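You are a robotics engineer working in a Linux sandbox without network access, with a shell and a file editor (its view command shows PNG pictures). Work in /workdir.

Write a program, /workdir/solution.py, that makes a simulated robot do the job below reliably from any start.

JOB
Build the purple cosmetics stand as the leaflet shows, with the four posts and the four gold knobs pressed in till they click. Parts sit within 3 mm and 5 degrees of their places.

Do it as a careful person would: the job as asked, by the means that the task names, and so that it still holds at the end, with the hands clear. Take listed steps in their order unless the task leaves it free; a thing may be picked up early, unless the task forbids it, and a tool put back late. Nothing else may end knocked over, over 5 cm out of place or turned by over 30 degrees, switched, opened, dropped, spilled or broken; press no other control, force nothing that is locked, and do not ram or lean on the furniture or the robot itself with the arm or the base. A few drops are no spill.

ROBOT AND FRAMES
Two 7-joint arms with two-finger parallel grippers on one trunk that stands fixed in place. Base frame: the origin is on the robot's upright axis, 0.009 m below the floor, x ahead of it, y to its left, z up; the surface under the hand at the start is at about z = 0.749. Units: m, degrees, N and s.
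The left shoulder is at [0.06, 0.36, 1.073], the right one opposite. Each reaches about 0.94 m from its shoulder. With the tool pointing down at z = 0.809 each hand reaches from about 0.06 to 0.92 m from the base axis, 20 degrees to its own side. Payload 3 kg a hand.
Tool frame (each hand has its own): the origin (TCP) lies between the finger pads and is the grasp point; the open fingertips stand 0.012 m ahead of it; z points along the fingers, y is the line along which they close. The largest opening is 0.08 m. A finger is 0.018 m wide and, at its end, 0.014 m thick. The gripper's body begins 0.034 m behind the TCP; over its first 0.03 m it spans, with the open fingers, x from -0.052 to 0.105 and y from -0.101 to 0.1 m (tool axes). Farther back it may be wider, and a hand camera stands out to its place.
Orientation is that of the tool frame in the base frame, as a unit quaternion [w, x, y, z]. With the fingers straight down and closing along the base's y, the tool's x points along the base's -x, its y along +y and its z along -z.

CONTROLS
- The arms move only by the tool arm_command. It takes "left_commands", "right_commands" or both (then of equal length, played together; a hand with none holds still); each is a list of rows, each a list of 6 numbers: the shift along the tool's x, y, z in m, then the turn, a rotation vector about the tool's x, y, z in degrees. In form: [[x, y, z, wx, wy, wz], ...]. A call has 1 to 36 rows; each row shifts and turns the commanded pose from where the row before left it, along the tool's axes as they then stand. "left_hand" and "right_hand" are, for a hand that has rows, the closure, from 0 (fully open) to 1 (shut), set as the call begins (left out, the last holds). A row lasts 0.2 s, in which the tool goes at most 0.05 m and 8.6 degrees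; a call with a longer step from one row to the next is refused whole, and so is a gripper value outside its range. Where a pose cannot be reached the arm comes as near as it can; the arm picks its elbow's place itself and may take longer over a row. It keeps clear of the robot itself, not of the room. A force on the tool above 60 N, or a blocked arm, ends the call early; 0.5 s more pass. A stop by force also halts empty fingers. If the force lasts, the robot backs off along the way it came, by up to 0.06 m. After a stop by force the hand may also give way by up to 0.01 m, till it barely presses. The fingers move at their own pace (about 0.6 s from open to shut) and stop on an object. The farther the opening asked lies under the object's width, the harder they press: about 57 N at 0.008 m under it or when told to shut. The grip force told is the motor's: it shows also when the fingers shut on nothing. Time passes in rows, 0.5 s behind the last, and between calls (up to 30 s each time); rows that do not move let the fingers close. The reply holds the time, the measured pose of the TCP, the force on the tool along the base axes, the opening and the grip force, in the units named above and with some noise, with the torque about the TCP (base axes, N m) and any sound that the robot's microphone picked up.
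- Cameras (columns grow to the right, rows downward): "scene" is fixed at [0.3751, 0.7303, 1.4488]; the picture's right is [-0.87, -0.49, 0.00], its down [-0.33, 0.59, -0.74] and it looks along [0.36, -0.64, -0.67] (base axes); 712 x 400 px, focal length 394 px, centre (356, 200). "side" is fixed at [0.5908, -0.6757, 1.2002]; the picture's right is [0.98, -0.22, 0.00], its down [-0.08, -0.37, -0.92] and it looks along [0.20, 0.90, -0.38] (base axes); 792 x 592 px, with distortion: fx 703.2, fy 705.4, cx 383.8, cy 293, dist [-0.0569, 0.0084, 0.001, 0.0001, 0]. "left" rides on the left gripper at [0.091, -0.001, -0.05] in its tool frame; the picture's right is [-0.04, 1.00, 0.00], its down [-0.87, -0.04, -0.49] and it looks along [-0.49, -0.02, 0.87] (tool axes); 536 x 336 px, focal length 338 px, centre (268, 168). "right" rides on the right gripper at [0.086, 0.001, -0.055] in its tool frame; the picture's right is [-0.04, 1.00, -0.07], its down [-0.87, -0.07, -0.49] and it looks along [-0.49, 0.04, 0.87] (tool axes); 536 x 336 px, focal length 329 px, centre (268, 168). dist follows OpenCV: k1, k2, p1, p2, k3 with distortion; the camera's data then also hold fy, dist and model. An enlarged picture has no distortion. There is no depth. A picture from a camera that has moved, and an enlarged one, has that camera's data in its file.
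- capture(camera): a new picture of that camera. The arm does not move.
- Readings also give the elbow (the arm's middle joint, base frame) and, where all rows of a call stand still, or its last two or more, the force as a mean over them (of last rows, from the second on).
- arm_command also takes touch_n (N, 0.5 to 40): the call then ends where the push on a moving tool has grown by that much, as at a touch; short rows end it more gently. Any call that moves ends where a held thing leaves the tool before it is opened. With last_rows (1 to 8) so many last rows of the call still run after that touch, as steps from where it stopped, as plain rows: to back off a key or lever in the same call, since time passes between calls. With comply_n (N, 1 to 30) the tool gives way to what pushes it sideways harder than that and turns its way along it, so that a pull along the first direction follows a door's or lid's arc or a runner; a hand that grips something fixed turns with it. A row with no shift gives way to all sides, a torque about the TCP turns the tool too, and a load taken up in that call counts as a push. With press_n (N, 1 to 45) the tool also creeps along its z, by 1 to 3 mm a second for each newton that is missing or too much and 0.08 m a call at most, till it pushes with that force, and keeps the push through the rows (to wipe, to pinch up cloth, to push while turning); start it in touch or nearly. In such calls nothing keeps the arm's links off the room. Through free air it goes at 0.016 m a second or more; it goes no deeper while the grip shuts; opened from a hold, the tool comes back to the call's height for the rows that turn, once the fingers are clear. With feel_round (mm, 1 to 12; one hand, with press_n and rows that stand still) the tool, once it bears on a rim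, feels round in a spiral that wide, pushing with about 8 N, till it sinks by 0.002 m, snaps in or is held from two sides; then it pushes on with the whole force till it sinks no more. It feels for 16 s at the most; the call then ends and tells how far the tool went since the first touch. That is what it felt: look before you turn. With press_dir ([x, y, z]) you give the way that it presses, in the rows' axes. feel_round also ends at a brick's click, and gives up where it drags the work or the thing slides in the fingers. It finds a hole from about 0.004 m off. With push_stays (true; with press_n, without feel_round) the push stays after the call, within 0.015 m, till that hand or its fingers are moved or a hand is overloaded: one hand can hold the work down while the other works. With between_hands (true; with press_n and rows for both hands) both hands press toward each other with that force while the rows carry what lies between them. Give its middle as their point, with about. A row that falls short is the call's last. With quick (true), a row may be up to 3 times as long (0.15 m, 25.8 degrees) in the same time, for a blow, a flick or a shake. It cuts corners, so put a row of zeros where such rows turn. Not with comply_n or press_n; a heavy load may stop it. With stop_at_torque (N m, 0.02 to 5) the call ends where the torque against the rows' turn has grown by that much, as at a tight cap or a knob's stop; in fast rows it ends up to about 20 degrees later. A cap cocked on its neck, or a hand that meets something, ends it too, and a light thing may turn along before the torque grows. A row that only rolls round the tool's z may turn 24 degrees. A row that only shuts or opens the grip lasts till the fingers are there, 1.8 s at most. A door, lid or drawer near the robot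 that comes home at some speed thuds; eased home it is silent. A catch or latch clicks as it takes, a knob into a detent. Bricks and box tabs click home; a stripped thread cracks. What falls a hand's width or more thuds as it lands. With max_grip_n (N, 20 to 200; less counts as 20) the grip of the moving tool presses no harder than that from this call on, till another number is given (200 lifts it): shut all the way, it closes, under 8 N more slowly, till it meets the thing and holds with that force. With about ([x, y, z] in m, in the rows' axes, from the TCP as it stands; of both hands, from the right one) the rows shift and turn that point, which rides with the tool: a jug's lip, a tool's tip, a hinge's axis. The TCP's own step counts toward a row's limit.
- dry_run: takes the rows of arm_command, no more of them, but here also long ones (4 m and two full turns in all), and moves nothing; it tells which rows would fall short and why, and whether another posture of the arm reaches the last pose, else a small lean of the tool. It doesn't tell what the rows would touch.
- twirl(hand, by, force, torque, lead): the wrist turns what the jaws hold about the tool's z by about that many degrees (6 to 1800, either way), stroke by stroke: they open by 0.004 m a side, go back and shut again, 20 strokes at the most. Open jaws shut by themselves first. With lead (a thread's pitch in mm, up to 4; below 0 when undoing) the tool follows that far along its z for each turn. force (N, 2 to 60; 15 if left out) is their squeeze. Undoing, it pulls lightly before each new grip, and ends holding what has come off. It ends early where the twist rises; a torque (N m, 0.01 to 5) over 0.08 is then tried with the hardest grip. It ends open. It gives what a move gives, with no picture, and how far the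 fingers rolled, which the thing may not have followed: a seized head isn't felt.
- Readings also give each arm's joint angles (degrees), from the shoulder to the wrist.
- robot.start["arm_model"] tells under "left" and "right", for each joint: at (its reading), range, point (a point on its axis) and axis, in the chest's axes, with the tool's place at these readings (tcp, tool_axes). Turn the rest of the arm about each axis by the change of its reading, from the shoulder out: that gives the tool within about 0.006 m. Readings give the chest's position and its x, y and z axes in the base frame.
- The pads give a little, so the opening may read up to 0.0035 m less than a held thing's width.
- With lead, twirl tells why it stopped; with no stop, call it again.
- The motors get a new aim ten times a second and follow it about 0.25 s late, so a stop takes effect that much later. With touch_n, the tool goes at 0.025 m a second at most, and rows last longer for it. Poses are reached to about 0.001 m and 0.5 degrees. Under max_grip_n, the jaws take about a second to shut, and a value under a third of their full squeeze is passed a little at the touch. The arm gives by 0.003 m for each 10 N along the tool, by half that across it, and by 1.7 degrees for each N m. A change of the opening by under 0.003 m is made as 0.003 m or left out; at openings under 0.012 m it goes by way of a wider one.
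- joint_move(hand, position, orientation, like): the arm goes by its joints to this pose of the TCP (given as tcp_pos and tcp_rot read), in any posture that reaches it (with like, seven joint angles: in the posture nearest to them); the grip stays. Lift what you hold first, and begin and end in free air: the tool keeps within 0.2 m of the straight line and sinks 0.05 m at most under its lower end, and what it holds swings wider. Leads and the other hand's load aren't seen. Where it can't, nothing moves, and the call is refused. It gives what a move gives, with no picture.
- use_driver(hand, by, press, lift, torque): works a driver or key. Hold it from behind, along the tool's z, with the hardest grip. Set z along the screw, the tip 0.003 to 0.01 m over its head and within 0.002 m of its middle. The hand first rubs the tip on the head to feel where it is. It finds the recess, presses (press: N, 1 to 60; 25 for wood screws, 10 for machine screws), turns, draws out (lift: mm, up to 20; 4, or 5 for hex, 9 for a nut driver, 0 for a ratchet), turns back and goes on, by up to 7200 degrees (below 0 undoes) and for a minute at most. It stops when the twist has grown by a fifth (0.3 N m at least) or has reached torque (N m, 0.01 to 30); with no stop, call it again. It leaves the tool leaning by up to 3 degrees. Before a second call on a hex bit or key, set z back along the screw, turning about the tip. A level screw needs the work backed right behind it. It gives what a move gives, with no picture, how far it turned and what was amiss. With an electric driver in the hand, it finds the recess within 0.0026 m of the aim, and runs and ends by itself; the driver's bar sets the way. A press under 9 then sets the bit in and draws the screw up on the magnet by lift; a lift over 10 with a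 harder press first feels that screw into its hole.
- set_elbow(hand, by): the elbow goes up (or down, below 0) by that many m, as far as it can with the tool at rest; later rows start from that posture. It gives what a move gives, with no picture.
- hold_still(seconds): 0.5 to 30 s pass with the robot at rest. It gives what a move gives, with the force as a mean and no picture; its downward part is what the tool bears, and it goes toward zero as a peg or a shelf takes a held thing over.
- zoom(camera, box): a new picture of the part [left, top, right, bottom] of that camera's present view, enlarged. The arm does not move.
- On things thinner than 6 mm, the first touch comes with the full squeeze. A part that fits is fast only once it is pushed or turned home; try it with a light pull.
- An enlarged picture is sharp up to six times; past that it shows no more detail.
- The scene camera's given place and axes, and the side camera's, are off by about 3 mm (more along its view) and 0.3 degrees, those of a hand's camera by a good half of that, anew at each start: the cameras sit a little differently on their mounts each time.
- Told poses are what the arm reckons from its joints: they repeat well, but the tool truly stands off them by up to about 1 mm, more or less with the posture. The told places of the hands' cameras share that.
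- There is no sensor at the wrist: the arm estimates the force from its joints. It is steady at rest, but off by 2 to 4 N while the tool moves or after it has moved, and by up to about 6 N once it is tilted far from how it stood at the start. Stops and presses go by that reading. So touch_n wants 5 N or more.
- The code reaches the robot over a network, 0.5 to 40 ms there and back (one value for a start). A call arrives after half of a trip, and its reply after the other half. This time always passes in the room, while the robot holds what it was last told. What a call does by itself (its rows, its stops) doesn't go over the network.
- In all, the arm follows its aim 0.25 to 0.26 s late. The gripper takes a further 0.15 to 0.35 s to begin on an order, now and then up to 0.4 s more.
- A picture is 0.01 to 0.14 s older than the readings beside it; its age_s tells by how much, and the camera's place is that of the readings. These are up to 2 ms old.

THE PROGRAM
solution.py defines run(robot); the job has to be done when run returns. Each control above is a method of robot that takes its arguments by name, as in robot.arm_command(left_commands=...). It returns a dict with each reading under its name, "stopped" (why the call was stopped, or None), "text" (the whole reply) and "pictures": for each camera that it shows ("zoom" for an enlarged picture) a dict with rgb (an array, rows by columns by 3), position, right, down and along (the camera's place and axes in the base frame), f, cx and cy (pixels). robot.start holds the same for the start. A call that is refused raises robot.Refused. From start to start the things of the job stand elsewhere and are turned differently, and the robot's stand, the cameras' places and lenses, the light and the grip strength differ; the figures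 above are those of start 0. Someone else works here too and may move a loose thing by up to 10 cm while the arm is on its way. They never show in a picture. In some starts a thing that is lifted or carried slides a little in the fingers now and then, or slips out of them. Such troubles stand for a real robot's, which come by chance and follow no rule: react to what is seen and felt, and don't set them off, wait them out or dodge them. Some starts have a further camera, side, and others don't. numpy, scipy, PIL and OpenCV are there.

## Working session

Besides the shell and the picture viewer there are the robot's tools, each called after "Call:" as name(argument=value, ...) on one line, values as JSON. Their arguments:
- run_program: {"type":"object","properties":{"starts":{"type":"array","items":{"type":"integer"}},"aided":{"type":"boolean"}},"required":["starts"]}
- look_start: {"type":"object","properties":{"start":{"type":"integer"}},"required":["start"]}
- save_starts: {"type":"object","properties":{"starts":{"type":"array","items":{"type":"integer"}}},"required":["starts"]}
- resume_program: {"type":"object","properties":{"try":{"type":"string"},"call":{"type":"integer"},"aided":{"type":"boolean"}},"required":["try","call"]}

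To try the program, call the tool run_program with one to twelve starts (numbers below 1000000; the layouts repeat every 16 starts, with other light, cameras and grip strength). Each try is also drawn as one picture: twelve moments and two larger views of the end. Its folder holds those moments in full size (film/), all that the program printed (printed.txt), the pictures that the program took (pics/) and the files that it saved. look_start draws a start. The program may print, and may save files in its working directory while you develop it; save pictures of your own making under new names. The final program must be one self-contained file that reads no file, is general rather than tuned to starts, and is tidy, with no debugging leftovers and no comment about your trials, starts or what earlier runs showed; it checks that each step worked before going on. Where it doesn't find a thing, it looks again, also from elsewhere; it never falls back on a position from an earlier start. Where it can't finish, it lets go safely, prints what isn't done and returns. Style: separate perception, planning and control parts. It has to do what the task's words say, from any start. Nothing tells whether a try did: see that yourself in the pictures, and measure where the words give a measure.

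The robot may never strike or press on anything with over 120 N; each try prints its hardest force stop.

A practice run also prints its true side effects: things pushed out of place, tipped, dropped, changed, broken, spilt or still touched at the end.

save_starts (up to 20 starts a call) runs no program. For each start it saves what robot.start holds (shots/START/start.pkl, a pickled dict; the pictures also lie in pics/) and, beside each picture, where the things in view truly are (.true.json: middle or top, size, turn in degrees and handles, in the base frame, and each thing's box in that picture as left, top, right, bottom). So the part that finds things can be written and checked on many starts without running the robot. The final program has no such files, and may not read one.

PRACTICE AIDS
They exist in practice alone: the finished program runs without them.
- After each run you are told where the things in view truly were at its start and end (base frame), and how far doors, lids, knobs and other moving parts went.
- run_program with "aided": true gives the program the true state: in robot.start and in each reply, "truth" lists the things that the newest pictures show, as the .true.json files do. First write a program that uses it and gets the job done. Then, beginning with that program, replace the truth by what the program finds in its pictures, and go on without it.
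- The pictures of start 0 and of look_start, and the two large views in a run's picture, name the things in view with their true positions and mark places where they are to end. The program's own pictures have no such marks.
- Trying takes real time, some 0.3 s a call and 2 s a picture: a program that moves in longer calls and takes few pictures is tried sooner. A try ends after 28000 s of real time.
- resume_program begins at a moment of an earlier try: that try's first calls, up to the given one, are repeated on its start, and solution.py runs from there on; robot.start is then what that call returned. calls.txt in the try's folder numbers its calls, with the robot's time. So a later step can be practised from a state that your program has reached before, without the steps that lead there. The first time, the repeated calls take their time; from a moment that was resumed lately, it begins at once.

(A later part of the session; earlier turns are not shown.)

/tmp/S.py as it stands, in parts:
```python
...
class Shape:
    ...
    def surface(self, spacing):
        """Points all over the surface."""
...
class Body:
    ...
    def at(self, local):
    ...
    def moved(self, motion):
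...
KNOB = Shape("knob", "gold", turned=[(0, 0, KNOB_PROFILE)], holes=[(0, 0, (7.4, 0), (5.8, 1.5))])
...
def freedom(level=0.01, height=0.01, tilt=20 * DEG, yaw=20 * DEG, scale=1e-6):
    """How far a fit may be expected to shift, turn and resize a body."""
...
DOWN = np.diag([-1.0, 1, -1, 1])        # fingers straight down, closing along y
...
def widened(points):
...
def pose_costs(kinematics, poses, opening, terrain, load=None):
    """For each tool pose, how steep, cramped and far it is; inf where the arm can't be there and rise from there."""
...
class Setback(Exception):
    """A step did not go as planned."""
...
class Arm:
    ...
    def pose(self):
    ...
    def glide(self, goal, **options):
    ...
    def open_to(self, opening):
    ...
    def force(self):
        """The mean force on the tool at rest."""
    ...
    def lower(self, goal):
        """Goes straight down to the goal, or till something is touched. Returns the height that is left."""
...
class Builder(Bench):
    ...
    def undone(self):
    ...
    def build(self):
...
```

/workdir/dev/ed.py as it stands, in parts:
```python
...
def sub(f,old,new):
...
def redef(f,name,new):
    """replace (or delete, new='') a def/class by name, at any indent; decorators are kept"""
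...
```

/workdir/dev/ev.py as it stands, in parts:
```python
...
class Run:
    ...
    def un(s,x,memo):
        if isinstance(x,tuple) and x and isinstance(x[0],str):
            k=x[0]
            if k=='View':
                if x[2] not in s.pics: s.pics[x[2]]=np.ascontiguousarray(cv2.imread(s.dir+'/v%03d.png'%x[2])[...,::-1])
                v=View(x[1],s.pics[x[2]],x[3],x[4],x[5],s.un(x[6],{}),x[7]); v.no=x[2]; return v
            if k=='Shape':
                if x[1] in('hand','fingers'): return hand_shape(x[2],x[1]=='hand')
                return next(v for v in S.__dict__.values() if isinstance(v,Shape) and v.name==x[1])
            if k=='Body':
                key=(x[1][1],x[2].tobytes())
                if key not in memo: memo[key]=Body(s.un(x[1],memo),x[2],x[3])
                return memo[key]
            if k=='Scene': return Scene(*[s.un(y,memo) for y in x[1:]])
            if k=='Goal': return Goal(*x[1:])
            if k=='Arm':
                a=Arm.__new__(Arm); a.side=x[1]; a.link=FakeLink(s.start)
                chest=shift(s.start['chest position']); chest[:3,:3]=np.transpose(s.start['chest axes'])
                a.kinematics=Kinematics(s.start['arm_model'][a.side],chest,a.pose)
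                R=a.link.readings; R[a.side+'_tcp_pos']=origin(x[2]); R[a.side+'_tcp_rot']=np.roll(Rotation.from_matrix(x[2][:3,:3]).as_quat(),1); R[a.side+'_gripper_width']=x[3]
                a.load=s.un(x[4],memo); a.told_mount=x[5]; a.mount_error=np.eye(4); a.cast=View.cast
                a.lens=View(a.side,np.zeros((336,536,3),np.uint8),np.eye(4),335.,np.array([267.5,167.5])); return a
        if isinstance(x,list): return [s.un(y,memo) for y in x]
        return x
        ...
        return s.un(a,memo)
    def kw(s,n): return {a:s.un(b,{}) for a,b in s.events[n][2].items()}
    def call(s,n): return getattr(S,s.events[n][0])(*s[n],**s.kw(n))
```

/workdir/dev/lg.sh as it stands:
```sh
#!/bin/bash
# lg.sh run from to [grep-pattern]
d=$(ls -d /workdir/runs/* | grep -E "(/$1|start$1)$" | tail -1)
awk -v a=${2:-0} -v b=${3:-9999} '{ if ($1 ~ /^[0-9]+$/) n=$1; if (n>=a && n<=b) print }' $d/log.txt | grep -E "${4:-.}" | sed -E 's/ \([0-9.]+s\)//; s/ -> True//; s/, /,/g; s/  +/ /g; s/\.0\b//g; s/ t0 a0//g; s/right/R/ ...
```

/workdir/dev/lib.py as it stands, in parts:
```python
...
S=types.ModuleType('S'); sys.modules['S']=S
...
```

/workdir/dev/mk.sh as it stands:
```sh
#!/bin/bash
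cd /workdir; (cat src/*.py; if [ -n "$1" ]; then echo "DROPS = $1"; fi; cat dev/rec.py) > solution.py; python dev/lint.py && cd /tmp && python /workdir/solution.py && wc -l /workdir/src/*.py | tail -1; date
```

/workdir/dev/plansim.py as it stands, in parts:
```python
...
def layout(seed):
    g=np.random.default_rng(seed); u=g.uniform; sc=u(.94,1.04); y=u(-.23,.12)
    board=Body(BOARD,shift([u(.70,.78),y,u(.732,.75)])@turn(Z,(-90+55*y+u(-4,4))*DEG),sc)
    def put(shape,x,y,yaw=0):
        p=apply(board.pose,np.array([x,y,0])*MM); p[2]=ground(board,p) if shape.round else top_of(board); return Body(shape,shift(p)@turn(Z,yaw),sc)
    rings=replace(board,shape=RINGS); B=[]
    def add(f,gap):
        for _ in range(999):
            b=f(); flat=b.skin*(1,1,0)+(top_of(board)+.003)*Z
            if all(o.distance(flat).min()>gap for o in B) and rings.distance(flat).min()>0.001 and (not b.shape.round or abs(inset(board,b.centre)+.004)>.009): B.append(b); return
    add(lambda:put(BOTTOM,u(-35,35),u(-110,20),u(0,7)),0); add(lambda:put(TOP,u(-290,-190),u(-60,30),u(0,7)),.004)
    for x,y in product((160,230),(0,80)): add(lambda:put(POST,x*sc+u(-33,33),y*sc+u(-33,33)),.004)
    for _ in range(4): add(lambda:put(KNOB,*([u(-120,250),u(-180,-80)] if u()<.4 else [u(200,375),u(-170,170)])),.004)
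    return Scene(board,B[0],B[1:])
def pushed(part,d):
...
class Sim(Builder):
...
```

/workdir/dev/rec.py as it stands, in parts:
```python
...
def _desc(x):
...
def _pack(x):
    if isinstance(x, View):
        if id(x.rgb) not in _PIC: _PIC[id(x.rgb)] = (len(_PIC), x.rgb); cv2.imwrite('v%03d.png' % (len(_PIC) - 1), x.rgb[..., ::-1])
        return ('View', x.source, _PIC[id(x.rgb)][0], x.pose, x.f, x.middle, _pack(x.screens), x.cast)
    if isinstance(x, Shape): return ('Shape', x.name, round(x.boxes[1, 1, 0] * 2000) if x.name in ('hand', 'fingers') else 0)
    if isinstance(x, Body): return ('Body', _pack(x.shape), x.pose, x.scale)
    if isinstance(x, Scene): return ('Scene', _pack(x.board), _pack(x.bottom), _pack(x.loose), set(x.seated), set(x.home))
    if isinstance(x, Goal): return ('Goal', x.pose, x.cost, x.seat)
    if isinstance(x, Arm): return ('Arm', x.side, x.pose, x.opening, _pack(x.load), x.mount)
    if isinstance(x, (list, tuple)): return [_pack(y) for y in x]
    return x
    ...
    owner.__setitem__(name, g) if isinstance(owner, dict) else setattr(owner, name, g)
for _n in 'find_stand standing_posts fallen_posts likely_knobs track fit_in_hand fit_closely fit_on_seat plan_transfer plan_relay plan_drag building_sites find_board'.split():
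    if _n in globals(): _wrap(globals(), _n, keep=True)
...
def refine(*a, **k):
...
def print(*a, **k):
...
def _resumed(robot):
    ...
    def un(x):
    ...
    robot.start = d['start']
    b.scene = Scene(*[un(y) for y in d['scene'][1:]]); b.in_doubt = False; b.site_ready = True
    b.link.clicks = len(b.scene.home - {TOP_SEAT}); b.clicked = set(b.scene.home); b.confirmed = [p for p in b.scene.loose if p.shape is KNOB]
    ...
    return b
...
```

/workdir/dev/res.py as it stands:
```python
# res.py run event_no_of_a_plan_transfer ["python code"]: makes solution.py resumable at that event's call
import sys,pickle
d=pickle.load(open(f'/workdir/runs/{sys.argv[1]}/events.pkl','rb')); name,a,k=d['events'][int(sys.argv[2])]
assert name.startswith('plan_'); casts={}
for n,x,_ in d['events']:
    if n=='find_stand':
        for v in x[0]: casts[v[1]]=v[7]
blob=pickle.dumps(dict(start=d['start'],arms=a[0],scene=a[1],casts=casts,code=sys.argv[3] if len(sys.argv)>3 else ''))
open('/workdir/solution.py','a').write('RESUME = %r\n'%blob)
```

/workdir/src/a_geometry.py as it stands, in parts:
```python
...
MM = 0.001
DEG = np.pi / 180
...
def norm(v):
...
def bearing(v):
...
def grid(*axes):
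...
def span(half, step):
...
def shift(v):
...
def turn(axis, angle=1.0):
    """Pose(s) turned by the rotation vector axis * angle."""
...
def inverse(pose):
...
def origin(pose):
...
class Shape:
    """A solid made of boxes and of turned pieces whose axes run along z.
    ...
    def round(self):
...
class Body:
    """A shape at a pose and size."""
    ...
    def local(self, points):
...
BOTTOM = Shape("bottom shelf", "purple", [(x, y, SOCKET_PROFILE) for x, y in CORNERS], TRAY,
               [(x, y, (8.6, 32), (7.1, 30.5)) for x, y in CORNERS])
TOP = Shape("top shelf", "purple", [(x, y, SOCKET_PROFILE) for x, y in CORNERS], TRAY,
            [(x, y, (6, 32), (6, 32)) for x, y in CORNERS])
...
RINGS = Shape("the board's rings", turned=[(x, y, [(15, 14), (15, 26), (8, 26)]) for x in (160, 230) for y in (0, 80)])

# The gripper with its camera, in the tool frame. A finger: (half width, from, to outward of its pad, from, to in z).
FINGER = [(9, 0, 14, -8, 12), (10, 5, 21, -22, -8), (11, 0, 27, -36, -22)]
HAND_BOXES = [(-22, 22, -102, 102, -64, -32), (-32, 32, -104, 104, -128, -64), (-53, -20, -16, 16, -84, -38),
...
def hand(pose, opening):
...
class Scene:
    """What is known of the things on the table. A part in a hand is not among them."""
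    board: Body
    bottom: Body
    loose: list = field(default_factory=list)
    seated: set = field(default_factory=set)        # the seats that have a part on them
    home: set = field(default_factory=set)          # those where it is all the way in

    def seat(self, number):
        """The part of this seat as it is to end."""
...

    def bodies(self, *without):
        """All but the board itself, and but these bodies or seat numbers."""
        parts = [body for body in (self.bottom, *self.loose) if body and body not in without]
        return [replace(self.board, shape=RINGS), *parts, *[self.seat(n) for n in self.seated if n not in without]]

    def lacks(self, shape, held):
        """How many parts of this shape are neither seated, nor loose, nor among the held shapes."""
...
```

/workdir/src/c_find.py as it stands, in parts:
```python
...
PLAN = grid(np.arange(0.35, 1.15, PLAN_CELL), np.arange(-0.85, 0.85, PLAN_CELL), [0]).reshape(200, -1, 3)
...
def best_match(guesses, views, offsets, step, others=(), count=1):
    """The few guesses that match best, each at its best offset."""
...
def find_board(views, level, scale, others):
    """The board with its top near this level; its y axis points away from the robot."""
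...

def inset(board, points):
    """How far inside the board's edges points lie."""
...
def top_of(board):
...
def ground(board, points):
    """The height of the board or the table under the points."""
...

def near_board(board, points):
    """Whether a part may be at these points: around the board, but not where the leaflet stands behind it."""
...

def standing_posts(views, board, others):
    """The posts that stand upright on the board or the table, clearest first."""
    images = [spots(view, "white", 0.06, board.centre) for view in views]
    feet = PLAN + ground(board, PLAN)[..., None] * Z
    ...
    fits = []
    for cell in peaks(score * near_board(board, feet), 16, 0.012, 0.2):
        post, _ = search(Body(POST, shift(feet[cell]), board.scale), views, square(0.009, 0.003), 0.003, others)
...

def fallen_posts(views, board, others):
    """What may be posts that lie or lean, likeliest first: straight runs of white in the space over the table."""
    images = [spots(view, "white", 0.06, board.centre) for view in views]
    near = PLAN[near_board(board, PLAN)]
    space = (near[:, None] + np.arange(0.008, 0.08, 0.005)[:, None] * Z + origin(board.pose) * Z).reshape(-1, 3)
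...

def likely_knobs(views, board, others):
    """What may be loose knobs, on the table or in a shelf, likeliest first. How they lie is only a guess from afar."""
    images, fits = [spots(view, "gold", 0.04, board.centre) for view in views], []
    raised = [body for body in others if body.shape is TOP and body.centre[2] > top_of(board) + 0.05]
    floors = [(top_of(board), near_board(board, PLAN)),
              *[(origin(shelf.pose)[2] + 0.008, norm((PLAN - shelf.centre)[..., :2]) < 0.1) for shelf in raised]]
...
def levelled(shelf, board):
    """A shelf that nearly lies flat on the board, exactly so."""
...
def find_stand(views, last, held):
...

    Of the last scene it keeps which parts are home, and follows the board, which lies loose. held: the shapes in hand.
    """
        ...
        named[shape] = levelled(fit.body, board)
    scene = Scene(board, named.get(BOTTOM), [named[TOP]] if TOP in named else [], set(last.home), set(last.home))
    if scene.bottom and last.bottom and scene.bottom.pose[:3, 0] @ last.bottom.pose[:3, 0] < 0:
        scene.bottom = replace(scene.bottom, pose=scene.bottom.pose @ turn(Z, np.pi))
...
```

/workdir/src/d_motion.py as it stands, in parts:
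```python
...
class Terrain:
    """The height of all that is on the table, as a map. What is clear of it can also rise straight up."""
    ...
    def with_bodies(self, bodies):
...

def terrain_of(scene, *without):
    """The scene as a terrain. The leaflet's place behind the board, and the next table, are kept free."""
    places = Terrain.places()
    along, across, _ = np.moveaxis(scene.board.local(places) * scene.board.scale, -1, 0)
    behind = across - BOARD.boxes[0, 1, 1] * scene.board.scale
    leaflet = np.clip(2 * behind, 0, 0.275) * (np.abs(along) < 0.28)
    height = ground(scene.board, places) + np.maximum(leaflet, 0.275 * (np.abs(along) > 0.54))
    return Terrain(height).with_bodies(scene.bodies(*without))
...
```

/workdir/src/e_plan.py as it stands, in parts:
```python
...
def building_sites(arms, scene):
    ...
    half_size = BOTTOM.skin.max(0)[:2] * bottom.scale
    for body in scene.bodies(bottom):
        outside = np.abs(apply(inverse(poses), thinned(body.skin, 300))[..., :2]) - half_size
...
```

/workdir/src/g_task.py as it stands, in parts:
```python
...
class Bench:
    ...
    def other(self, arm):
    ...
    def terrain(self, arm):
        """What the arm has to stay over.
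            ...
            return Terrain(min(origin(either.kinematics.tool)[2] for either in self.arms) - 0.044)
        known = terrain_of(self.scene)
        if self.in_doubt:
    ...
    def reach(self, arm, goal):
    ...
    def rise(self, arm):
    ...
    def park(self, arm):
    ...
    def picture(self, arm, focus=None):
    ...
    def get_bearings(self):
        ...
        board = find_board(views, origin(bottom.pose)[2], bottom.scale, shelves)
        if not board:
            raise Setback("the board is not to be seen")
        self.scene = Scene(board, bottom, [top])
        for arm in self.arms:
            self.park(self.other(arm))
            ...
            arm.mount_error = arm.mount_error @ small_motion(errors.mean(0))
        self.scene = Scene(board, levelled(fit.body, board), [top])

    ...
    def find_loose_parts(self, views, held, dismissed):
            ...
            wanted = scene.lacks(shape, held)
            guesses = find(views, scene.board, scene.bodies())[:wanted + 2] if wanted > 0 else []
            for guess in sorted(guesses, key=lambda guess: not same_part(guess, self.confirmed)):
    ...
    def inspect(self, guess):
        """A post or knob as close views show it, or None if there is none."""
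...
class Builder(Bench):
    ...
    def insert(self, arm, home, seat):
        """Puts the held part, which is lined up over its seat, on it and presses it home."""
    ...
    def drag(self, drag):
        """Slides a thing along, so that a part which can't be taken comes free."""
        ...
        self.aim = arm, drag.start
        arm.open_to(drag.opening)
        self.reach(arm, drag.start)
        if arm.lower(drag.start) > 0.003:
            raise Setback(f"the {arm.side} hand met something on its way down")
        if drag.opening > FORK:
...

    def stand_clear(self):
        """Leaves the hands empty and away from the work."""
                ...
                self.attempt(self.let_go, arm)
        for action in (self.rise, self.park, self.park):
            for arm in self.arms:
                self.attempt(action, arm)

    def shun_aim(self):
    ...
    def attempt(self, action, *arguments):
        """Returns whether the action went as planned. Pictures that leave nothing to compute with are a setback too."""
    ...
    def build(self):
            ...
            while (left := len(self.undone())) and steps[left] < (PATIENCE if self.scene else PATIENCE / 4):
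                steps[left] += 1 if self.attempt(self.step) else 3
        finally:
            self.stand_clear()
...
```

```bash
cd /workdir/dev; python - <<'E'
from ed import *
sub('a_geometry.py','''
# The gripper with its camera''','''LEAFLET = Shape("leaflet", "white", boxes=[(-210, 210, 0, 297, -3, 0)])
LEAFLET_STANCE = shift(4.5 * MM * Z) @ turn(X, 60 * DEG)        # on its easel

# The gripper with its camera''')
sub('a_geometry.py','''    board: Body
    bottom: Body
''','''    board: Body
    leaflet: Body
    bottom: Body
''')
sub('a_geometry.py','''        return [replace(self.board, shape=RINGS), *parts, *[self.seat(n) for n in self.seated if n not in without]]
''','''        parts += [self.seat(n) for n in self.seated if n not in without]
        return [replace(self.board, shape=RINGS), self.leaflet, *parts]
''')
sub('c_find.py','''def inset(board, points):''','''def find_leaflet(views, board, others):
    """The leaflet, which stands somewhere behind the board; or None."""
    guesses = [Body(LEAFLET, board.pose @ shift(0.22 * Y) @ turn(Z, yaw) @ LEAFLET_STANCE)
               for yaw in span(21 * DEG, 3 * DEG)]
    body, = best_match(guesses, views, grid(span(0.16, 0.01), span(0.1, 0.01), [0]), 0.01, others)
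    fit = refine(body, views, freedom(height=1e-6, tilt=0.5 * DEG), 0.012, [board, *others])
    return fit.body if fit.quality > 0.3 else None


def inset(board, points):''')
redef('c_find.py','near_board','''
def on_open_ground(scene, points):
    """Whether a part may be at these places: around the board, but not under or behind the leaflet."""
    along, _, before = np.moveaxis(scene.leaflet.local(points * (1, 1, 0) + top_of(scene.board) * Z), -1, 0)
    return (inset(scene.board, points) > -0.25) & ((before > 0.004) | (np.abs(along) > LEAFLET.boxes[0, 0, 1]))
''')
sub('c_find.py','''def standing_posts(views, board, others):
    """The posts that stand upright on the board or the table, clearest first."""
''','''def standing_posts(views, scene):
    """The posts that stand upright on the board or the table, clearest first."""
    board, others = scene.board, scene.bodies()
''')
sub('c_find.py','near_board(board, feet)','on_open_ground(scene, feet)')
sub('c_find.py','''def fallen_posts(views, board, others):
    """What may be posts that lie or lean, likeliest first: straight runs of white in the space over the table."""
''','''def fallen_posts(views, scene):
    """What may be posts that lie or lean, likeliest first: straight runs of white in the space over the table."""
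    board, others = scene.board, scene.bodies()
''')
sub('c_find.py','PLAN[near_board(board, PLAN)]','PLAN[on_open_ground(scene, PLAN)]')
sub('c_find.py','''def likely_knobs(views, board, others):
    """What may be loose knobs, on the table or in a shelf, likeliest first. How they lie is only a guess from afar."""
''','''def likely_knobs(views, scene):
    """What may be loose knobs, on the table or in a shelf, likeliest first. How they lie is only a guess from afar."""
    board, others = scene.board, scene.bodies()
''')
sub('c_find.py','near_board(board, PLAN)),','on_open_ground(scene, PLAN)),')
sub('c_find.py','''    Of the last scene it keeps which parts are home, and follows the board, which lies loose. held: the shapes in hand.''',
'''    Of the last scene it keeps which parts are home, and follows the board and the leaflet. held: the shapes in hand.''')
sub('c_find.py','''    scene = Scene(board, named.get(BOTTOM), [named[TOP]] if TOP in named else [], set(last.home), set(last.home))
''','''    scene = Scene(board, find_leaflet(views, board, last.bodies(last.leaflet)) or last.leaflet, named.get(BOTTOM),
                  [named[TOP]] if TOP in named else [], set(last.home), set(last.home))
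''')
sub('a_geometry.py','''        parts = [body for body in (self.bottom, *self.loose) if body and body not in without]
        parts += [self.seat(n) for n in self.seated if n not in without]
        return [replace(self.board, shape=RINGS), self.leaflet, *parts]
''','''        things = [body for body in (self.leaflet, self.bottom, *self.loose) if body and body not in without]
        return [replace(self.board, shape=RINGS), *things, *[self.seat(n) for n in self.seated if n not in without]]
''')
redef('d_motion.py','terrain_of','''
def terrain_of(scene, *without):
    """The scene as a terrain. The next tables, far beyond the board's ends, count as crowded."""
    places = Terrain.places()
    beyond = np.abs(scene.board.local(places)[..., 0]) * scene.board.scale > 0.54
    return Terrain(ground(scene.board, places) + 0.275 * beyond).with_bodies(scene.bodies(*without))
''')
sub('e_plan.py','for body in scene.bodies(bottom):','for body in scene.bodies(bottom, scene.leaflet):')
sub('g_task.py','''        if not board:
            raise Setback("the board is not to be seen")
        self.scene = Scene(board, bottom, [top])
''','''        leaflet = board and find_leaflet(views, board, shelves)
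        if not leaflet:
            raise Setback("the board with the leaflet behind it is not to be seen")
        self.scene = Scene(board, leaflet, bottom, [top])
''')
sub('g_task.py','Scene(board, levelled(fit.body, board), [top])','Scene(board, leaflet, levelled(fit.body, board), [top])')
sub('g_task.py','find(views, scene.board, scene.bodies())[:wanted + 2]','find(views, scene)[:wanted + 2]')
sub('/workdir/dev/rec.py',"set(x.seated), set(x.home))","set(x.seated), set(x.home), _pack(x.leaflet))")
sub('/workdir/dev/rec.py',"b.scene = Scene(*[un(y) for y in d['scene'][1:]]);","p = [un(y) for y in d['scene'][1:]]; b.scene = Scene(p[0], p[5], *p[1:5]);")
sub('/workdir/dev/rec.py',"building_sites find_board'","building_sites find_board find_leaflet'")
sub('/workdir/dev/ev.py',"if k=='Scene': return Scene(*[s.un(y,memo) for y in x[1:]])","""if k=='Scene':
                p=[s.un(y,memo) for y in x[1:]]; return Scene(p[0],p[5] if len(p)>5 else s.leaflet(),*p[1:5])""")
sub('/workdir/dev/ev.py',"    def kw(s,n)","""    def leaflet(s):
        if not hasattr(s,'lf'):
            a=next(e for e in s.events if e[0]=='find_stand')[1]; s.lf=find_leaflet(s.un(a[0],{}),s.un(a[1][1],{}),[])
        return s.lf
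    def kw(s,n)""")
sub('/workdir/dev/res.py',"blob=","""if len(a[1])<7:
    from ev import Run
    a[1]=(*a[1],('Body',('Shape','leaflet',0),Run(sys.argv[1]).leaflet().pose,1.0))
blob=""")
sub('/workdir/dev/plansim.py',"return Scene(board,B[0],B[1:])","""yaw=u(-8,8)*DEG; leaflet=Body(LEAFLET,board.pose@shift([u(-.05,.08),max(u(.17,.24),.165*sc+.21*abs(yaw)),0])@turn(Z,yaw)@LEAFLET_STANCE)
    return Scene(board,leaflet,B[0],B[1:])""")
E
cat > /tmp/l3.py <<'E'
import sys,time; sys.path.insert(0,'/workdir/dev')
from ev import *
Q=[]; _r=S.refine
def rf(*a,**k):
    f=_r(*a,**k); Q.append(f.quality); return f
S.refine=rf
for d in sorted(glob.glob('/workdir/runs/0[23]*'))[int(sys.argv[1])::2]:
    try: r=Run(os.path.basename(d)); n=next(i for i,e in enumerate(r.events) if e[0]=='find_board'); views,level,scale,others=r[n]; board=find_board(views,level,scale,others)
    except Exception as e: continue
    t=time.time(); L=find_leaflet(views,board,others); out='%s q%.2f %.1fs'%(os.path.basename(d),Q[-1],time.time()-t)
    if L:
        M=inverse(board.pose)@L.pose; out+=' %s y%.1f t%.1f |'%((origin(M)*1000).round(),bearing(M[:3,0])/DEG,L.tilt/DEG)
    for n in [i for i,e in enumerate(r.events) if e[0]=='find_stand'][:5]:
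        views,last,held=r[n]; K=find_leaflet(views,last.board,last.bodies(last.leaflet)); out+=' q%.2f/%.0f'%(Q[-1],1000*norm(K.skin-L.skin).max() if K and L else -1)
    print(out,flush=True)
E
(python /tmp/l3.py 0 > /tmp/a0 & python /tmp/l3.py 1 > /tmp/a1; wait); cat /tmp/a0 /tmp/a1 | sort
```

```text
021_start0 q0.84 0.5s [ 30. 234.   4.] y-6.4 t60.3 | q0.87/4
021_start1 q0.82 0.5s [  2. 209.   5.] y4.1 t59.9 | q0.88/5
021_start12 q0.73 0.6s [  1. 169.   4.] y-0.3 t60.5 | q0.79/5
021_start3 q0.83 0.6s [-21. 207.   4.] y-0.4 t60.1 | q0.89/2
022_start1 q0.77 0.5s [  1. 209.   5.] y4.1 t59.9 | q0.88/4 q0.84/3 q0.87/3 q0.81/3 q0.86/3
022_start12 q0.63 0.6s [  1. 168.   4.] y-0.2 t60.5 | q0.78/6
023_start0 q0.82 0.5s [ 31. 234.   4.] y-6.3 t60.3 | q0.87/4 q0.86/3 q0.92/3 q0.81/3 q0.83/3
023_start1 q0.82 0.5s [  2. 210.   4.] y4.3 t60.1 | q0.87/4 q0.82/4 q0.85/4 q0.82/4 q0.86/4
023_start3 q0.85 0.6s [-21. 206.   4.] y-0.4 t60.1 | q0.94/2 q0.86/2 q0.85/2 q0.89/2
023_start4 q0.70 0.5s [ 52. 211.   4.] y2.1 t60.5 | q0.83/5 q0.83/5 q0.95/2 q0.93/4 q0.88/5
026_start2 q0.75 0.6s [ 33. 196.   4.] y5.8 t60.7 | q0.80/4
026_start4 q0.79 0.5s [ 55. 211.   4.] y2.1 t60.7 | q0.88/5 q0.84/4 q0.84/5 q0.87/4
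026_start5 q0.85 0.6s [ 29. 214.   4.] y-6.7 t60.1 | q0.81/1
026_start6 q0.81 0.6s [ 80. 212.   4.] y9.8 t60.1 | q0.83/2 q0.86/1 q0.87/1 q0.88/1
026_start7 q0.89 0.5s [103. 219.   4.] y3.6 t60.3 | q0.84/3 q0.91/3 q0.82/3 q0.82/3 q0.81/3
026_start8 q0.82 0.5s [ 43. 198.   4.] y2.8 t60.3 | q0.85/5 q0.83/6
027_start10 q0.83 0.6s [ -7. 198.   4.] y-2.3 t60.7 | q0.86/4
027_start11 q0.66 0.5s [-44. 193.   4.] y-5.9 t60.3 | q0.78/5 q0.88/5 q0.83/5
027_start13 q0.80 0.6s [ 17. 194.   4.] y-3.5 t60.3 | q0.77/3 q0.76/3 q0.85/3
027_start14 q0.78 0.7s [  1. 165.   4.] y-0.0 t60.1 | q0.81/4 q0.78/3 q0.81/4
027_start15 q0.77 0.7s [ 77. 206.   5.] y0.5 t59.9 | q0.79/3 q0.91/3 q0.87/3 q0.89/3
027_start7 q0.89 0.6s [103. 219.   4.] y3.5 t60.2 | q0.83/2
027_start9 q0.89 0.6s [ 37. 239.   4.] y-7.1 t60.0 | q0.85/2 q0.91/2 q0.86/2 q0.81/2 q0.82/2
028_start2 q0.76 0.6s [ 33. 196.   4.] y5.7 t60.5 | q0.78/4 q0.84/4 q0.83/4 q0.84/3 q0.76/5
028_start5 q0.84 0.6s [ 27. 214.   4.] y-6.7 t60.2 | q0.81/1 q0.84/1 q0.83/1 q0.84/1 q0.85/1
028_start7 q0.89 0.6s [103. 219.   4.] y3.6 t60.2 | q0.83/2 q0.91/1 q0.90/2 q0.90/1 q0.90/1
028_start8 q0.74 0.5s [ 47. 200.   4.] y3.0 t60.5 | q0.85/7 q0.82/7 q0.79/7 q0.80/8 q0.82/7
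029_start10 q0.82 0.6s [ -7. 199.   4.] y-2.3 t61.0 | q0.86/4 q0.85/4 q0.90/4 q0.86/5 q0.85/5
029_start11 q0.61 0.5s [-44. 195.   4.] y-6.1 t60.4 | q0.77/4 q0.88/4 q0.83/4 q0.79/4 q0.80/4
029_start12 q0.73 0.6s [  1. 169.   4.] y-0.3 t60.5 | q0.80/5 q0.79/5 q0.78/4 q0.67/5 q0.79/4
029_start3 q0.83 0.6s [-21. 207.   4.] y-0.4 t60.1 | q0.94/2 q0.80/3 q0.84/2 q0.86/3 q0.88/2
029_start6 q0.80 0.6s [ 80. 212.   4.] y9.8 t60.1 | q0.85/1 q0.87/1 q0.86/1 q0.84/1 q0.84/1
030_start113 q0.80 0.6s [ -2. 209.   4.] y4.2 t60.8 | q0.82/6 q0.78/4 q0.79/5 q0.82/5 q0.89/4
030_start121 q0.80 0.5s [ 34. 239.   5.] y-6.9 t60.0 | q0.86/5 q0.94/5 q0.90/4
030_start124 q0.74 0.6s [  3. 167.   5.] y-0.2 t60.0 | q0.76/4
030_start128 q0.80 0.4s [ 31. 234.   4.] y-6.6 t60.0 | q0.79/2 q0.90/2 q0.87/2 q0.84/2 q0.80/2
030_start129 q0.80 0.6s [ -3. 209.   4.] y4.4 t60.2 | q0.86/5 q0.80/5 q0.78/5 q0.84/4 q0.81/4
034_start113 q0.80 0.6s [ -2. 209.   4.] y4.2 t60.4 | q0.82/4 q0.83/2
034_start128 q0.79 0.5s [ 31. 234.   4.] y-6.6 t60.1 | q0.78/2 q0.88/2 q0.83/2 q0.77/2 q0.86/2
034_start193 q0.82 0.5s [ -1. 207.   4.] y4.4 t60.3 | q0.85/6 q0.80/6 q0.91/5 q0.84/6
034_start289 q0.77 0.6s [ -3. 210.   4.] y4.7 t60.2 | q0.83/4 q0.83/4 q0.84/4 q0.86/4 q0.88/5
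035_start1600 q0.80 0.6s [ 31. 233.   5.] y-6.4 t59.9 | q0.81/3 q0.82/2 q0.88/2 q0.86/2
035_start1601 q0.83 0.5s [ -1. 210.   5.] y4.2 t60.0 | q0.81/1 q0.83/4 q0.82/1 q0.83/1 q0.84/2
035_start1602 q0.85 0.6s [ 31. 197.   4.] y5.6 t60.2 | q0.80/6 q0.81/5 q0.82/6 q0.90/4
035_start1603 q0.80 0.6s [-25. 208.   4.] y-0.4 t60.0 | q0.80/2 q0.80/2 q0.83/3 q0.80/2
035_start1604 q0.86 0.6s [ 51. 214.   4.] y1.8 t60.2 | q0.92/1 q0.87/1
035_start1605 q0.87 0.6s [ 26. 210.   4.] y-6.5 t60.5 | q0.80/3
035_start1606 q0.80 0.6s [ 79. 212.   4.] y10.0 t60.0 | q0.83/3 q0.86/3
035_start1607 q0.89 0.5s [104. 219.   4.] y3.5 t60.1 | q0.83/4 q0.90/4
036_start1601 q0.83 0.6s [ -7. 208.   5.] y4.1 t60.0 | q0.82/2 q0.80/2 q0.79/2 q0.81/2 q0.76/2
036_start1608 q0.69 0.5s [ 43. 198.   4.] y2.8 t60.1 | q0.80/3 q0.80/3
036_start1609 q0.75 0.7s [ 39. 235.   4.] y-7.0 t60.1 | q0.86/4 q0.89/3
036_start1610 q0.74 0.6s [ -8. 198.   4.] y-2.3 t60.5 | q0.87/4 q0.81/4 q0.82/3 q0.81/4
036_start1611 q0.81 0.6s [-44. 194.   4.] y-6.1 t60.2 | q0.80/1 q0.81/1 q0.85/1
036_start1612 q0.84 0.6s [ -2. 172.   4.] y0.3 t60.4 | q0.83/6
036_start1613 q0.80 0.6s [ 17. 193.   4.] y-3.5 t60.2 | q0.75/3
036_start1614 q0.83 0.6s [  1. 169.   4.] y-0.0 t60.5 | q0.85/1 q0.85/1
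036_start1615 q0.84 0.7s [ 78. 206.   4.] y0.6 t60.2 | q0.89/2 q0.87/2 q0.87/3 q0.85/3
037_start3200 q0.84 0.5s [ 33. 235.   4.] y-6.7 t60.3 | q0.85/2 q0.86/3 q0.91/3 q0.91/3
037_start3201 q0.72 0.6s [ -1. 209.   4.] y4.4 t60.1 | q0.82/2 q0.90/2 q0.79/1 q0.80/2
037_start3202 q0.75 0.6s [ 36. 198.   4.] y5.3 t60.5 | q0.88/2 q0.82/2
037_start3203 q0.72 0.6s [-23. 204.   4.] y-0.4 t60.7 | q0.90/6 q0.86/7 q0.85/7 q0.80/7 q0.75/6
037_start3204 q0.66 0.6s [ 52. 211.   4.] y1.6 t60.1 | q0.90/5 q0.88/4 q0.90/5
037_start3205 q0.76 0.5s [ 23. 213.   4.] y-6.3 t60.1 | q0.80/8
037_start3206 q0.68 0.6s [ 78. 210.   4.] y10.0 t60.4 | q0.80/5 q0.81/5 q0.77/4 q0.75/5 q0.85/5
037_start3207 q0.86 0.6s [104. 219.   5.] y3.6 t60.0 | q0.85/4 q0.92/4 q0.86/4 q0.77/3 q0.80/2
037_start3208 q0.78 0.6s [ 43. 197.   5.] y2.8 t59.9 | q0.85/2 q0.84/3 q0.83/3
037_start3209 q0.80 0.6s [ 35. 239.   4.] y-6.9 t60.4 | q0.83/2 q0.92/2 q0.84/2 q0.79/2 q0.85/3
037_start3210 q0.78 0.7s [ -5. 197.   4.] y-2.6 t60.2 | q0.83/3 q0.89/3 q0.89/4 q0.86/2 q0.85/3
037_start3211 q0.78 0.6s [-46. 192.   4.] y-5.9 t60.3 | q0.77/2 q0.79/4
```

```bash
cd /workdir/dev; python - <<'E'
from ed import *
sub('c_find.py','return fit.body if fit.quality > 0.3 else None','return fit.body if fit.quality > 0.45 else None')
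E
cat > rs.py <<'E'
# simulate recorded scenes: rs.py run:event ...
from plansim import *
for a in sys.argv[1:]:
    run,n=a.split(':'); r=Run(run); arms,sc,*_=r[int(n)]; b=Sim(sc); b.site_ready=True; b.clicked=set(sc.seated); t=time.time()
    try: b.build()
    except KeyboardInterrupt: pass
    print(a,b.log,b.undone(),'%.0fs'%(time.time()-t))
E
python rs.py 037_start3210:93
```

```text
037_start3210:93 ['nudgeS/l0/120mm', 'nudgeK/l38/70mm', 'nudgeK/l38/70mm', 'Rk*:8.6/l30', 'Lk:1.7/l30'] [] 54s
```

```bash
cd /workdir; dev/mk.sh && (cd dev; python res.py 037_start3210 90) && tail -c 100 solution.py
```

```text
  2368 total
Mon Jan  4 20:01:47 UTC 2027
86\x94hxG?\xb0\x8b!=p\xa3\xd8G?\xd4\xc7\x94\xb4\xf5\xc2\x8f\x86\x94u\x8c\x04code\x94\x8c\x00\x94u.'
```

Call:
resume_program(try="037_start3210", call=417)

```text
start 3210: the program ran to its end; ended at 910 s after 43 calls; force stops 0; side effects: none; picture: runs/038_start3210/film.png
truly, at the start (base frame, m): bottom shelf middle [0.667, -0.019, 0.764], turned -12.0 degrees; top shelf middle [0.672, 0.219, 0.764], turned -170.0 degrees; stand post middle [0.702, -0.125, 0.82], turned 98.0 degrees; stand post middle [0.799, -0.127, 0.82], turned 43.0 degrees; stand post middle [0.746, -0.188, 0.82], turned 61.0 degrees; stand post middle [0.786, -0.187, 0.82], turned 138.0 degrees; post knob middle [0.659, -0.22, 0.76], turned -94.0 degrees; post knob middle [0.907, -0.262, 0.746], turned -129.0 degrees; post knob middle [0.627, -0.145, 0.76], turned 108.0 degrees; post knob middle [0.691, -0.241, 0.76], turned -65.0 degrees; stand board middle [0.707, 0.019, 0.747], turned -84.0 degrees
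truly, at the end (base frame, m): bottom shelf middle [0.657, 0.089, 0.764], turned -13.0 degrees; top shelf middle [0.657, 0.09, 0.881], turned 167.0 degrees; stand post middle [0.58, 0.162, 0.835], turned 118.0 degrees; stand post middle [0.757, 0.122, 0.835], turned 0.0 degrees; stand post middle [0.734, 0.017, 0.835], turned 95.0 degrees; stand post middle [0.557, 0.056, 0.835], turned 155.0 degrees; post knob middle [0.734, 0.017, 0.908], turned -151.0 degrees; post knob middle [0.89, -0.062, 0.745], turned 173.0 degrees; post knob middle [0.58, 0.162, 0.908], turned 124.0 degrees; post knob middle [0.557, 0.056, 0.908], turned -41.0 degrees
Setback: the right hand did not get where it was sent.
Setback: the right hand did not get where it was sent.
Setback: the right hand did not get where it was sent.
Setback: the right hand did not get where it was sent.
Setback: the right hand did not get where it was sent.
Setback: the right hand did not get where it was sent.
Setback: the right hand did not get where it was sent.
Setback: the right hand did not get where it was sent.
Setback: the right hand did not get where it was sent.
Setback: the right hand did not get where it was sent.
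Setback: the right hand did not get where it was sent.
Setback: the right hand did not get where it was sent.
Setback: the right hand did not get where it was sent.
Not done; still to be put on and pressed home: 1 x knob.
```

```bash
cd /workdir; W=260 dev/lg.sh 038_start3210 0 50 '.' | head -50; cat runs/038_start3210/calls.txt | tail -30 | cut -c1-220 | head -14
```

```text
 2 833.7 #0 plan_transfer knob@[889.6,-63,746.4] t89.8 a-96.6 -> None
 2 833.7 #2 plan_transfer knob@[889.6,-63,746.4] t89.8 a-96.6 -> None
 2 833.7 #1 plan_relay knob@[889.6,-63,746.4] t89.8 a-96.6 -> None
 2 833.7 #3 plan_drag knob@[889.6,-63,746.4] t89.8 a-96.6 -> Drag(R op20 P[667.1,-20.3,889.2] l0 y77.5 by [-11,119,0])
 2 833.7 drag Drag(R op20 P[667.1,-20.3,889.2] l0 y77.5 by [-11,119,0])
 4 842.1 travel R P[667.1,-20.3,889.2] l0 y77.5
 8 848.6 lower R P[667.1,-20.3,889.2] l0 y77.5 -> -0.0006
 9 851 . arm_command R [0.6673,-0.0198,0.8887] F [-0.64,-1.36,-1.72] w 0.0039 21.3 
 10 852.1 . arm_command R [0.6673,-0.0198,0.8887] F [-0.51,-1.36,-1.69] w 0.0039 43.2 
 14 863.4 . arm_command R [0.6567,0.09,0.8889] F [1.2,-1.5,-1] w 0.0199 0.1 OOR
 14 863.4 survey 
 16 866.4 . arm_command R [0.6567,0.09,0.889] F [1.2,-1.4,-1] w 0.0801 0.1 OOR
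 16 866.4 PRINT Setback: the R hand did not get where it was sent.
 17 867.3 . arm_command R [0.6567,0.09,0.889] F [1.2,-1.5,-1.1] w 0.0801 0 OOR
 17 867.3 survey 
 18 869 . arm_command R [0.6567,0.09,0.889] F [1.2,-1.5,-1] w 0.0801 0 OOR
 18 869 PRINT Setback: the R hand did not get where it was sent.
 19 869.9 . arm_command R [0.6567,0.09,0.889] F [1.2,-1.5,-1.1] w 0.0801 0 OOR
 19 869.9 survey 
 20 871.6 . arm_command R [0.6567,0.09,0.889] F [1.3,-1.4,-1.1] w 0.0801 0.1 OOR
 20 871.6 PRINT Setback: the R hand did not get where it was sent.
 21 872.5 . arm_command R [0.6567,0.09,0.889] F [1.3,-1.4,-1.1] w 0.0801 0.1 OOR
 21 872.5 survey 
 22 874.2 . arm_command R [0.6567,0.09,0.889] F [1.3,-1.4,-1] w 0.0801 0 OOR
 22 874.2 PRINT Setback: the R hand did not get where it was sent.
 23 875.1 . arm_command R [0.6567,0.09,0.889] F [1.3,-1.4,-1.1] w 0.0801 0.2 OOR
 23 875.1 survey 
 24 876.9 . arm_command R [0.6567,0.09,0.889] F [1.3,-1.5,-1.1] w 0.0801 0.1 OOR
 24 876.9 PRINT Setback: the R hand did not get where it was sent.
 25 877.8 . arm_command R [0.6567,0.09,0.889] F [1.3,-1.5,-1] w 0.0801 0 OOR
 25 877.8 survey 
 26 879.5 . arm_command R [0.6567,0.09,0.889] F [1.3,-1.5,-1.1] w 0.0801 0 OOR
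 26 879.5 PRINT Setback: the R hand did not get where it was sent.
 27 880.4 . arm_command R [0.6567,0.09,0.889] F [1.3,-1.5,-1.1] w 0.0801 0.1 OOR
 27 880.4 survey 
 28 882.1 . arm_command R [0.6567,0.09,0.889] F [1.2,-1.5,-1] w 0.0801 0.1 OOR
 28 882.1 PRINT Setback: the R hand did not get where it was sent.
 29 883 . arm_command R [0.6567,0.09,0.889] F [1.3,-1.5,-1] w 0.0801 0 OOR
 29 883 survey 
 30 884.7 . arm_command R [0.6567,0.09,0.889] F [1.2,-1.5,-1.1] w 0.0801 0 OOR
 30 884.7 PRINT Setback: the R hand did not get where it was sent.
 31 885.6 . arm_command R [0.6567,0.09,0.889] F [1.2,-1.6,-1.1] w 0.0801 0.1 OOR
 31 885.6 survey 
 32 887.3 . arm_command R [0.6567,0.09,0.889] F [1.1,-1.5,-1] w 0.0801 0 OOR
 32 887.3 PRINT Setback: the R hand did not get where it was sent.
 33 888.2 . arm_command R [0.6567,0.09,0.889] F [1.2,-1.6,-1.1] w 0.0801 0 OOR
 33 888.2 survey 
 34 889.9 . arm_command R [0.6567,0.09,0.889] F [1.2,-1.5,-1] w 0.0801 0 OOR
 34 889.9 PRINT Setback: the R hand did not get where it was sent.
 35 890.8 . arm_command R [0.6567,0.09,0.889] F [1.1,-1.5,-1] w 0.0801 0 OOR
431 863.4 s arm_command
432 864.7 s arm_command
433 866.4 s arm_command
434 867.3 s arm_command
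435 869.0 s arm_command
436 869.9 s arm_command
437 871.6 s arm_command
438 872.5 s arm_command
439 874.2 s arm_command
440 875.1 s arm_command
441 876.9 s arm_command
442 877.8 s arm_command
443 879.5 s arm_command
444 880.4 s arm_command
```

```bash
cd /workdir; grep -m3 "out of reach" runs/038_start3210/log.txt; ls runs/038_start3210/film
```

```text
  14  863.4  . arm_command right [0.6567, 0.09, 0.8889] F [1.2, -1.5, -1.0] w 0.0199 0.1  {'right hand out of reach, approached as far as the arm can': 'row 1 (row 1: the arm would meet the other arm; short by 0.004 m and 0'}
  16  866.4      . arm_command right [0.6567, 0.09, 0.889] F [1.2, -1.4, -1.0] w 0.0801 0.1  {'right hand out of reach, approached as far as the arm can': 'row 1 (row 1: the arm would meet the other arm; short by 0.011 m and 0'}
  17  867.3  . arm_command right [0.6567, 0.09, 0.889] F [1.2, -1.5, -1.1] w 0.0801 0.0  {'right hand out of reach, approached as far as the arm can': 'row 1 (row 1: the arm would meet the other arm; short by 0.004 m and 0'}
00_0s.png
01_35s.png
02_82s.png
03_116s.png
04_157s.png
05_205s.png
06_289s.png
07_358s.png
08_475s.png
09_592s.png
10_820s.png
11_910s.png
```

View /workdir/runs/038_start3210/film.png

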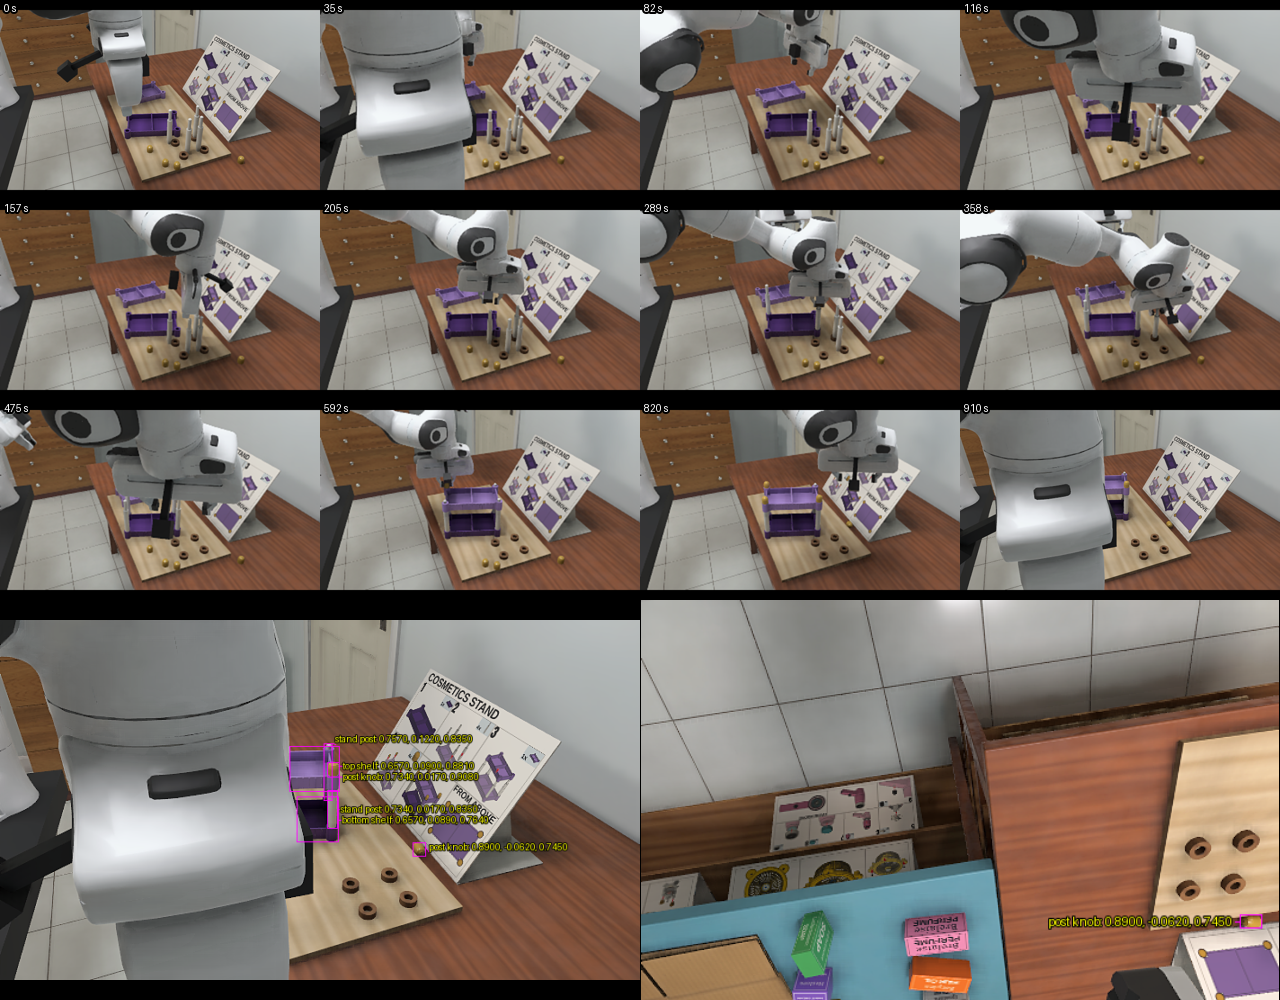

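```bash
cd /workdir/dev; python - <<'E'
from ed import *
sub('g_task.py','''        arm.open_to(drag.opening)
        self.reach(arm, drag.start)
''','''        arm.open_to(drag.opening)
        self.park(self.other(arm))
        self.reach(arm, drag.start)
''')
sub('g_task.py','''    def stand_clear(self):''','''    def withdraw(self):
        """Parks both arms; one may have to wait for the other."""
        for action, arm in product((self.rise, self.park, self.park), self.arms):
            self.attempt(action, arm)

    def stand_clear(self):''')
sub('g_task.py','''        for action in (self.rise, self.park, self.park):
            for arm in self.arms:
                self.attempt(action, arm)
''','''        self.withdraw()
''')
sub('g_task.py','''                steps[left] += 1 if self.attempt(self.step) else 3
''','''                was_in_doubt = self.in_doubt
                worked = self.attempt(self.step)
                steps[left] += 1 if worked else 3
                if was_in_doubt and not worked:
                    self.withdraw()
''')
E
cat > /tmp/x1.py <<'E'
def rub(b, move, depth):
    part = b.scene.loose[0]; pts = part.at(KNOB.surface(1.3*MM)); top = pts[pts[:,2] > pts[:,2].max()-0.3*MM].mean(0)
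    yaw, x, y = grid(range(0,360,15), [-4,0,4], [-7,0,7]).T
    poses = shift(top + 2*MM*Z) @ turn(Z, yaw*DEG) @ DOWN @ shift(np.column_stack([x,y,0*x-12])*MM)
    T = terrain_of(b.scene, part)
    costs = np.array([pose_costs(a.kinematics, poses, 0, T) + 0.1*np.abs(x) + 0.05*np.abs(y) for a in b.arms])
    w,k = np.unravel_index(costs.argmin(), costs.shape); arm, pose = b.arms[w], poses[k]
    print('rub', _desc(part), arm.side, costs.min(), yaw[k], x[k], y[k])
    arm.open_to(0); b.park(b.other(arm)); b.reach(arm, pose); arm.lower(pose); f0 = arm.force()
    arm.glide(shift(-(depth+2*MM)*Z) @ pose, pace=0.002); print('down', arm.force()-f0, origin(arm.pose)-origin(pose))
    arm.picture(widened(part.skin))
    arm.glide(shift(move) @ arm.pose, pace=0.003); print('moved', arm.force()-f0, origin(arm.pose)-origin(pose))
    arm.picture(widened(part.skin+move))
    arm.glide(shift(0.01*Z) @ arm.pose, pace=0.002); b.rise(arm)
    b.scene.loose = []; new = b.inspect(part.moved(shift(move*0.7))); print('after', _desc(new)); b.scene.loose=[new]
_B.append(b)
rub(b, np.array([-0.02,-0.015,0]), 0.002)
rub(b, np.array([0.012,0.012,0]), 0.001)
raise SystemExit
E
cd ..; dev/mk.sh && (cd dev; python res.py 037_start3209 90 "$(cat /tmp/x1.py)")
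```

```text
  2376 total
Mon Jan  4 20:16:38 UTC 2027
```

Call:
resume_program(try="037_start3209", call=389)

```text
start 3209: the program ran to its end; ended at 837 s after 41 calls; force stops 0; side effects: none; picture: runs/039_start3209/film.png
truly, at the start (base frame, m): bottom shelf middle [0.621, -0.102, 0.775], turned -4.0 degrees; top shelf middle [0.662, 0.211, 0.775], turned 143.0 degrees; stand post middle [0.692, -0.24, 0.836], turned 58.0 degrees; stand post middle [0.8, -0.235, 0.836], turned -25.0 degrees; stand post middle [0.695, -0.32, 0.836], turned -125.0 degrees; stand post middle [0.797, -0.308, 0.836], turned -89.0 degrees; post knob middle [0.632, -0.343, 0.771], turned 78.0 degrees; post knob middle [0.547, -0.216, 0.771], turned -129.0 degrees; post knob middle [0.586, -0.25, 0.771], turned 50.0 degrees; post knob middle [0.824, -0.326, 0.771], turned 162.0 degrees; stand board middle [0.724, -0.065, 0.758], turned -92.0 degrees
truly, at the end (base frame, m): bottom shelf middle [0.671, -0.081, 0.775], turned -5.0 degrees; top shelf middle [0.671, -0.081, 0.902], turned 175.0 degrees; stand post middle [0.762, -0.149, 0.852], turned 70.0 degrees; stand post middle [0.773, -0.033, 0.852], turned -28.0 degrees; stand post middle [0.579, -0.014, 0.852], turned -92.0 degrees; stand post middle [0.568, -0.13, 0.852], turned -74.0 degrees; post knob middle [0.579, -0.014, 0.932], turned 57.0 degrees; post knob middle [0.762, -0.149, 0.932], turned -179.0 degrees; post knob middle [0.742, -0.058, 0.902], turned -38.0 degrees; post knob middle [0.568, -0.13, 0.932], turned -109.0 degrees; stand board middle [0.724, -0.065, 0.758], turned -92.0 degrees
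rub knob@[753.8, -52.8, 902.7] t0.0 a158.8 right 0.568454721831583 45.0 4.0 0.0
down [-0.22 -1.04  3.95] [-0.0001  0.0005 -0.0019]
moved [-1.04 -0.22  5.24] [-0.0197 -0.0142 -0.0019]
after knob@[730.3, -69.5, 902.8] t0.2 a-175.6
rub knob@[730.3, -69.5, 902.8] t0.2 a-175.6 right 0.0005243876945464021 75.0 0.0 0.0
down [0.31 0.   0.39] [-0.0001 -0.0005 -0.002 ]
moved [-0.75 -0.61  3.07] [ 0.0119  0.0116 -0.0021]
after knob@[741.8, -58.1, 902.8] t0.2 a153.6
```

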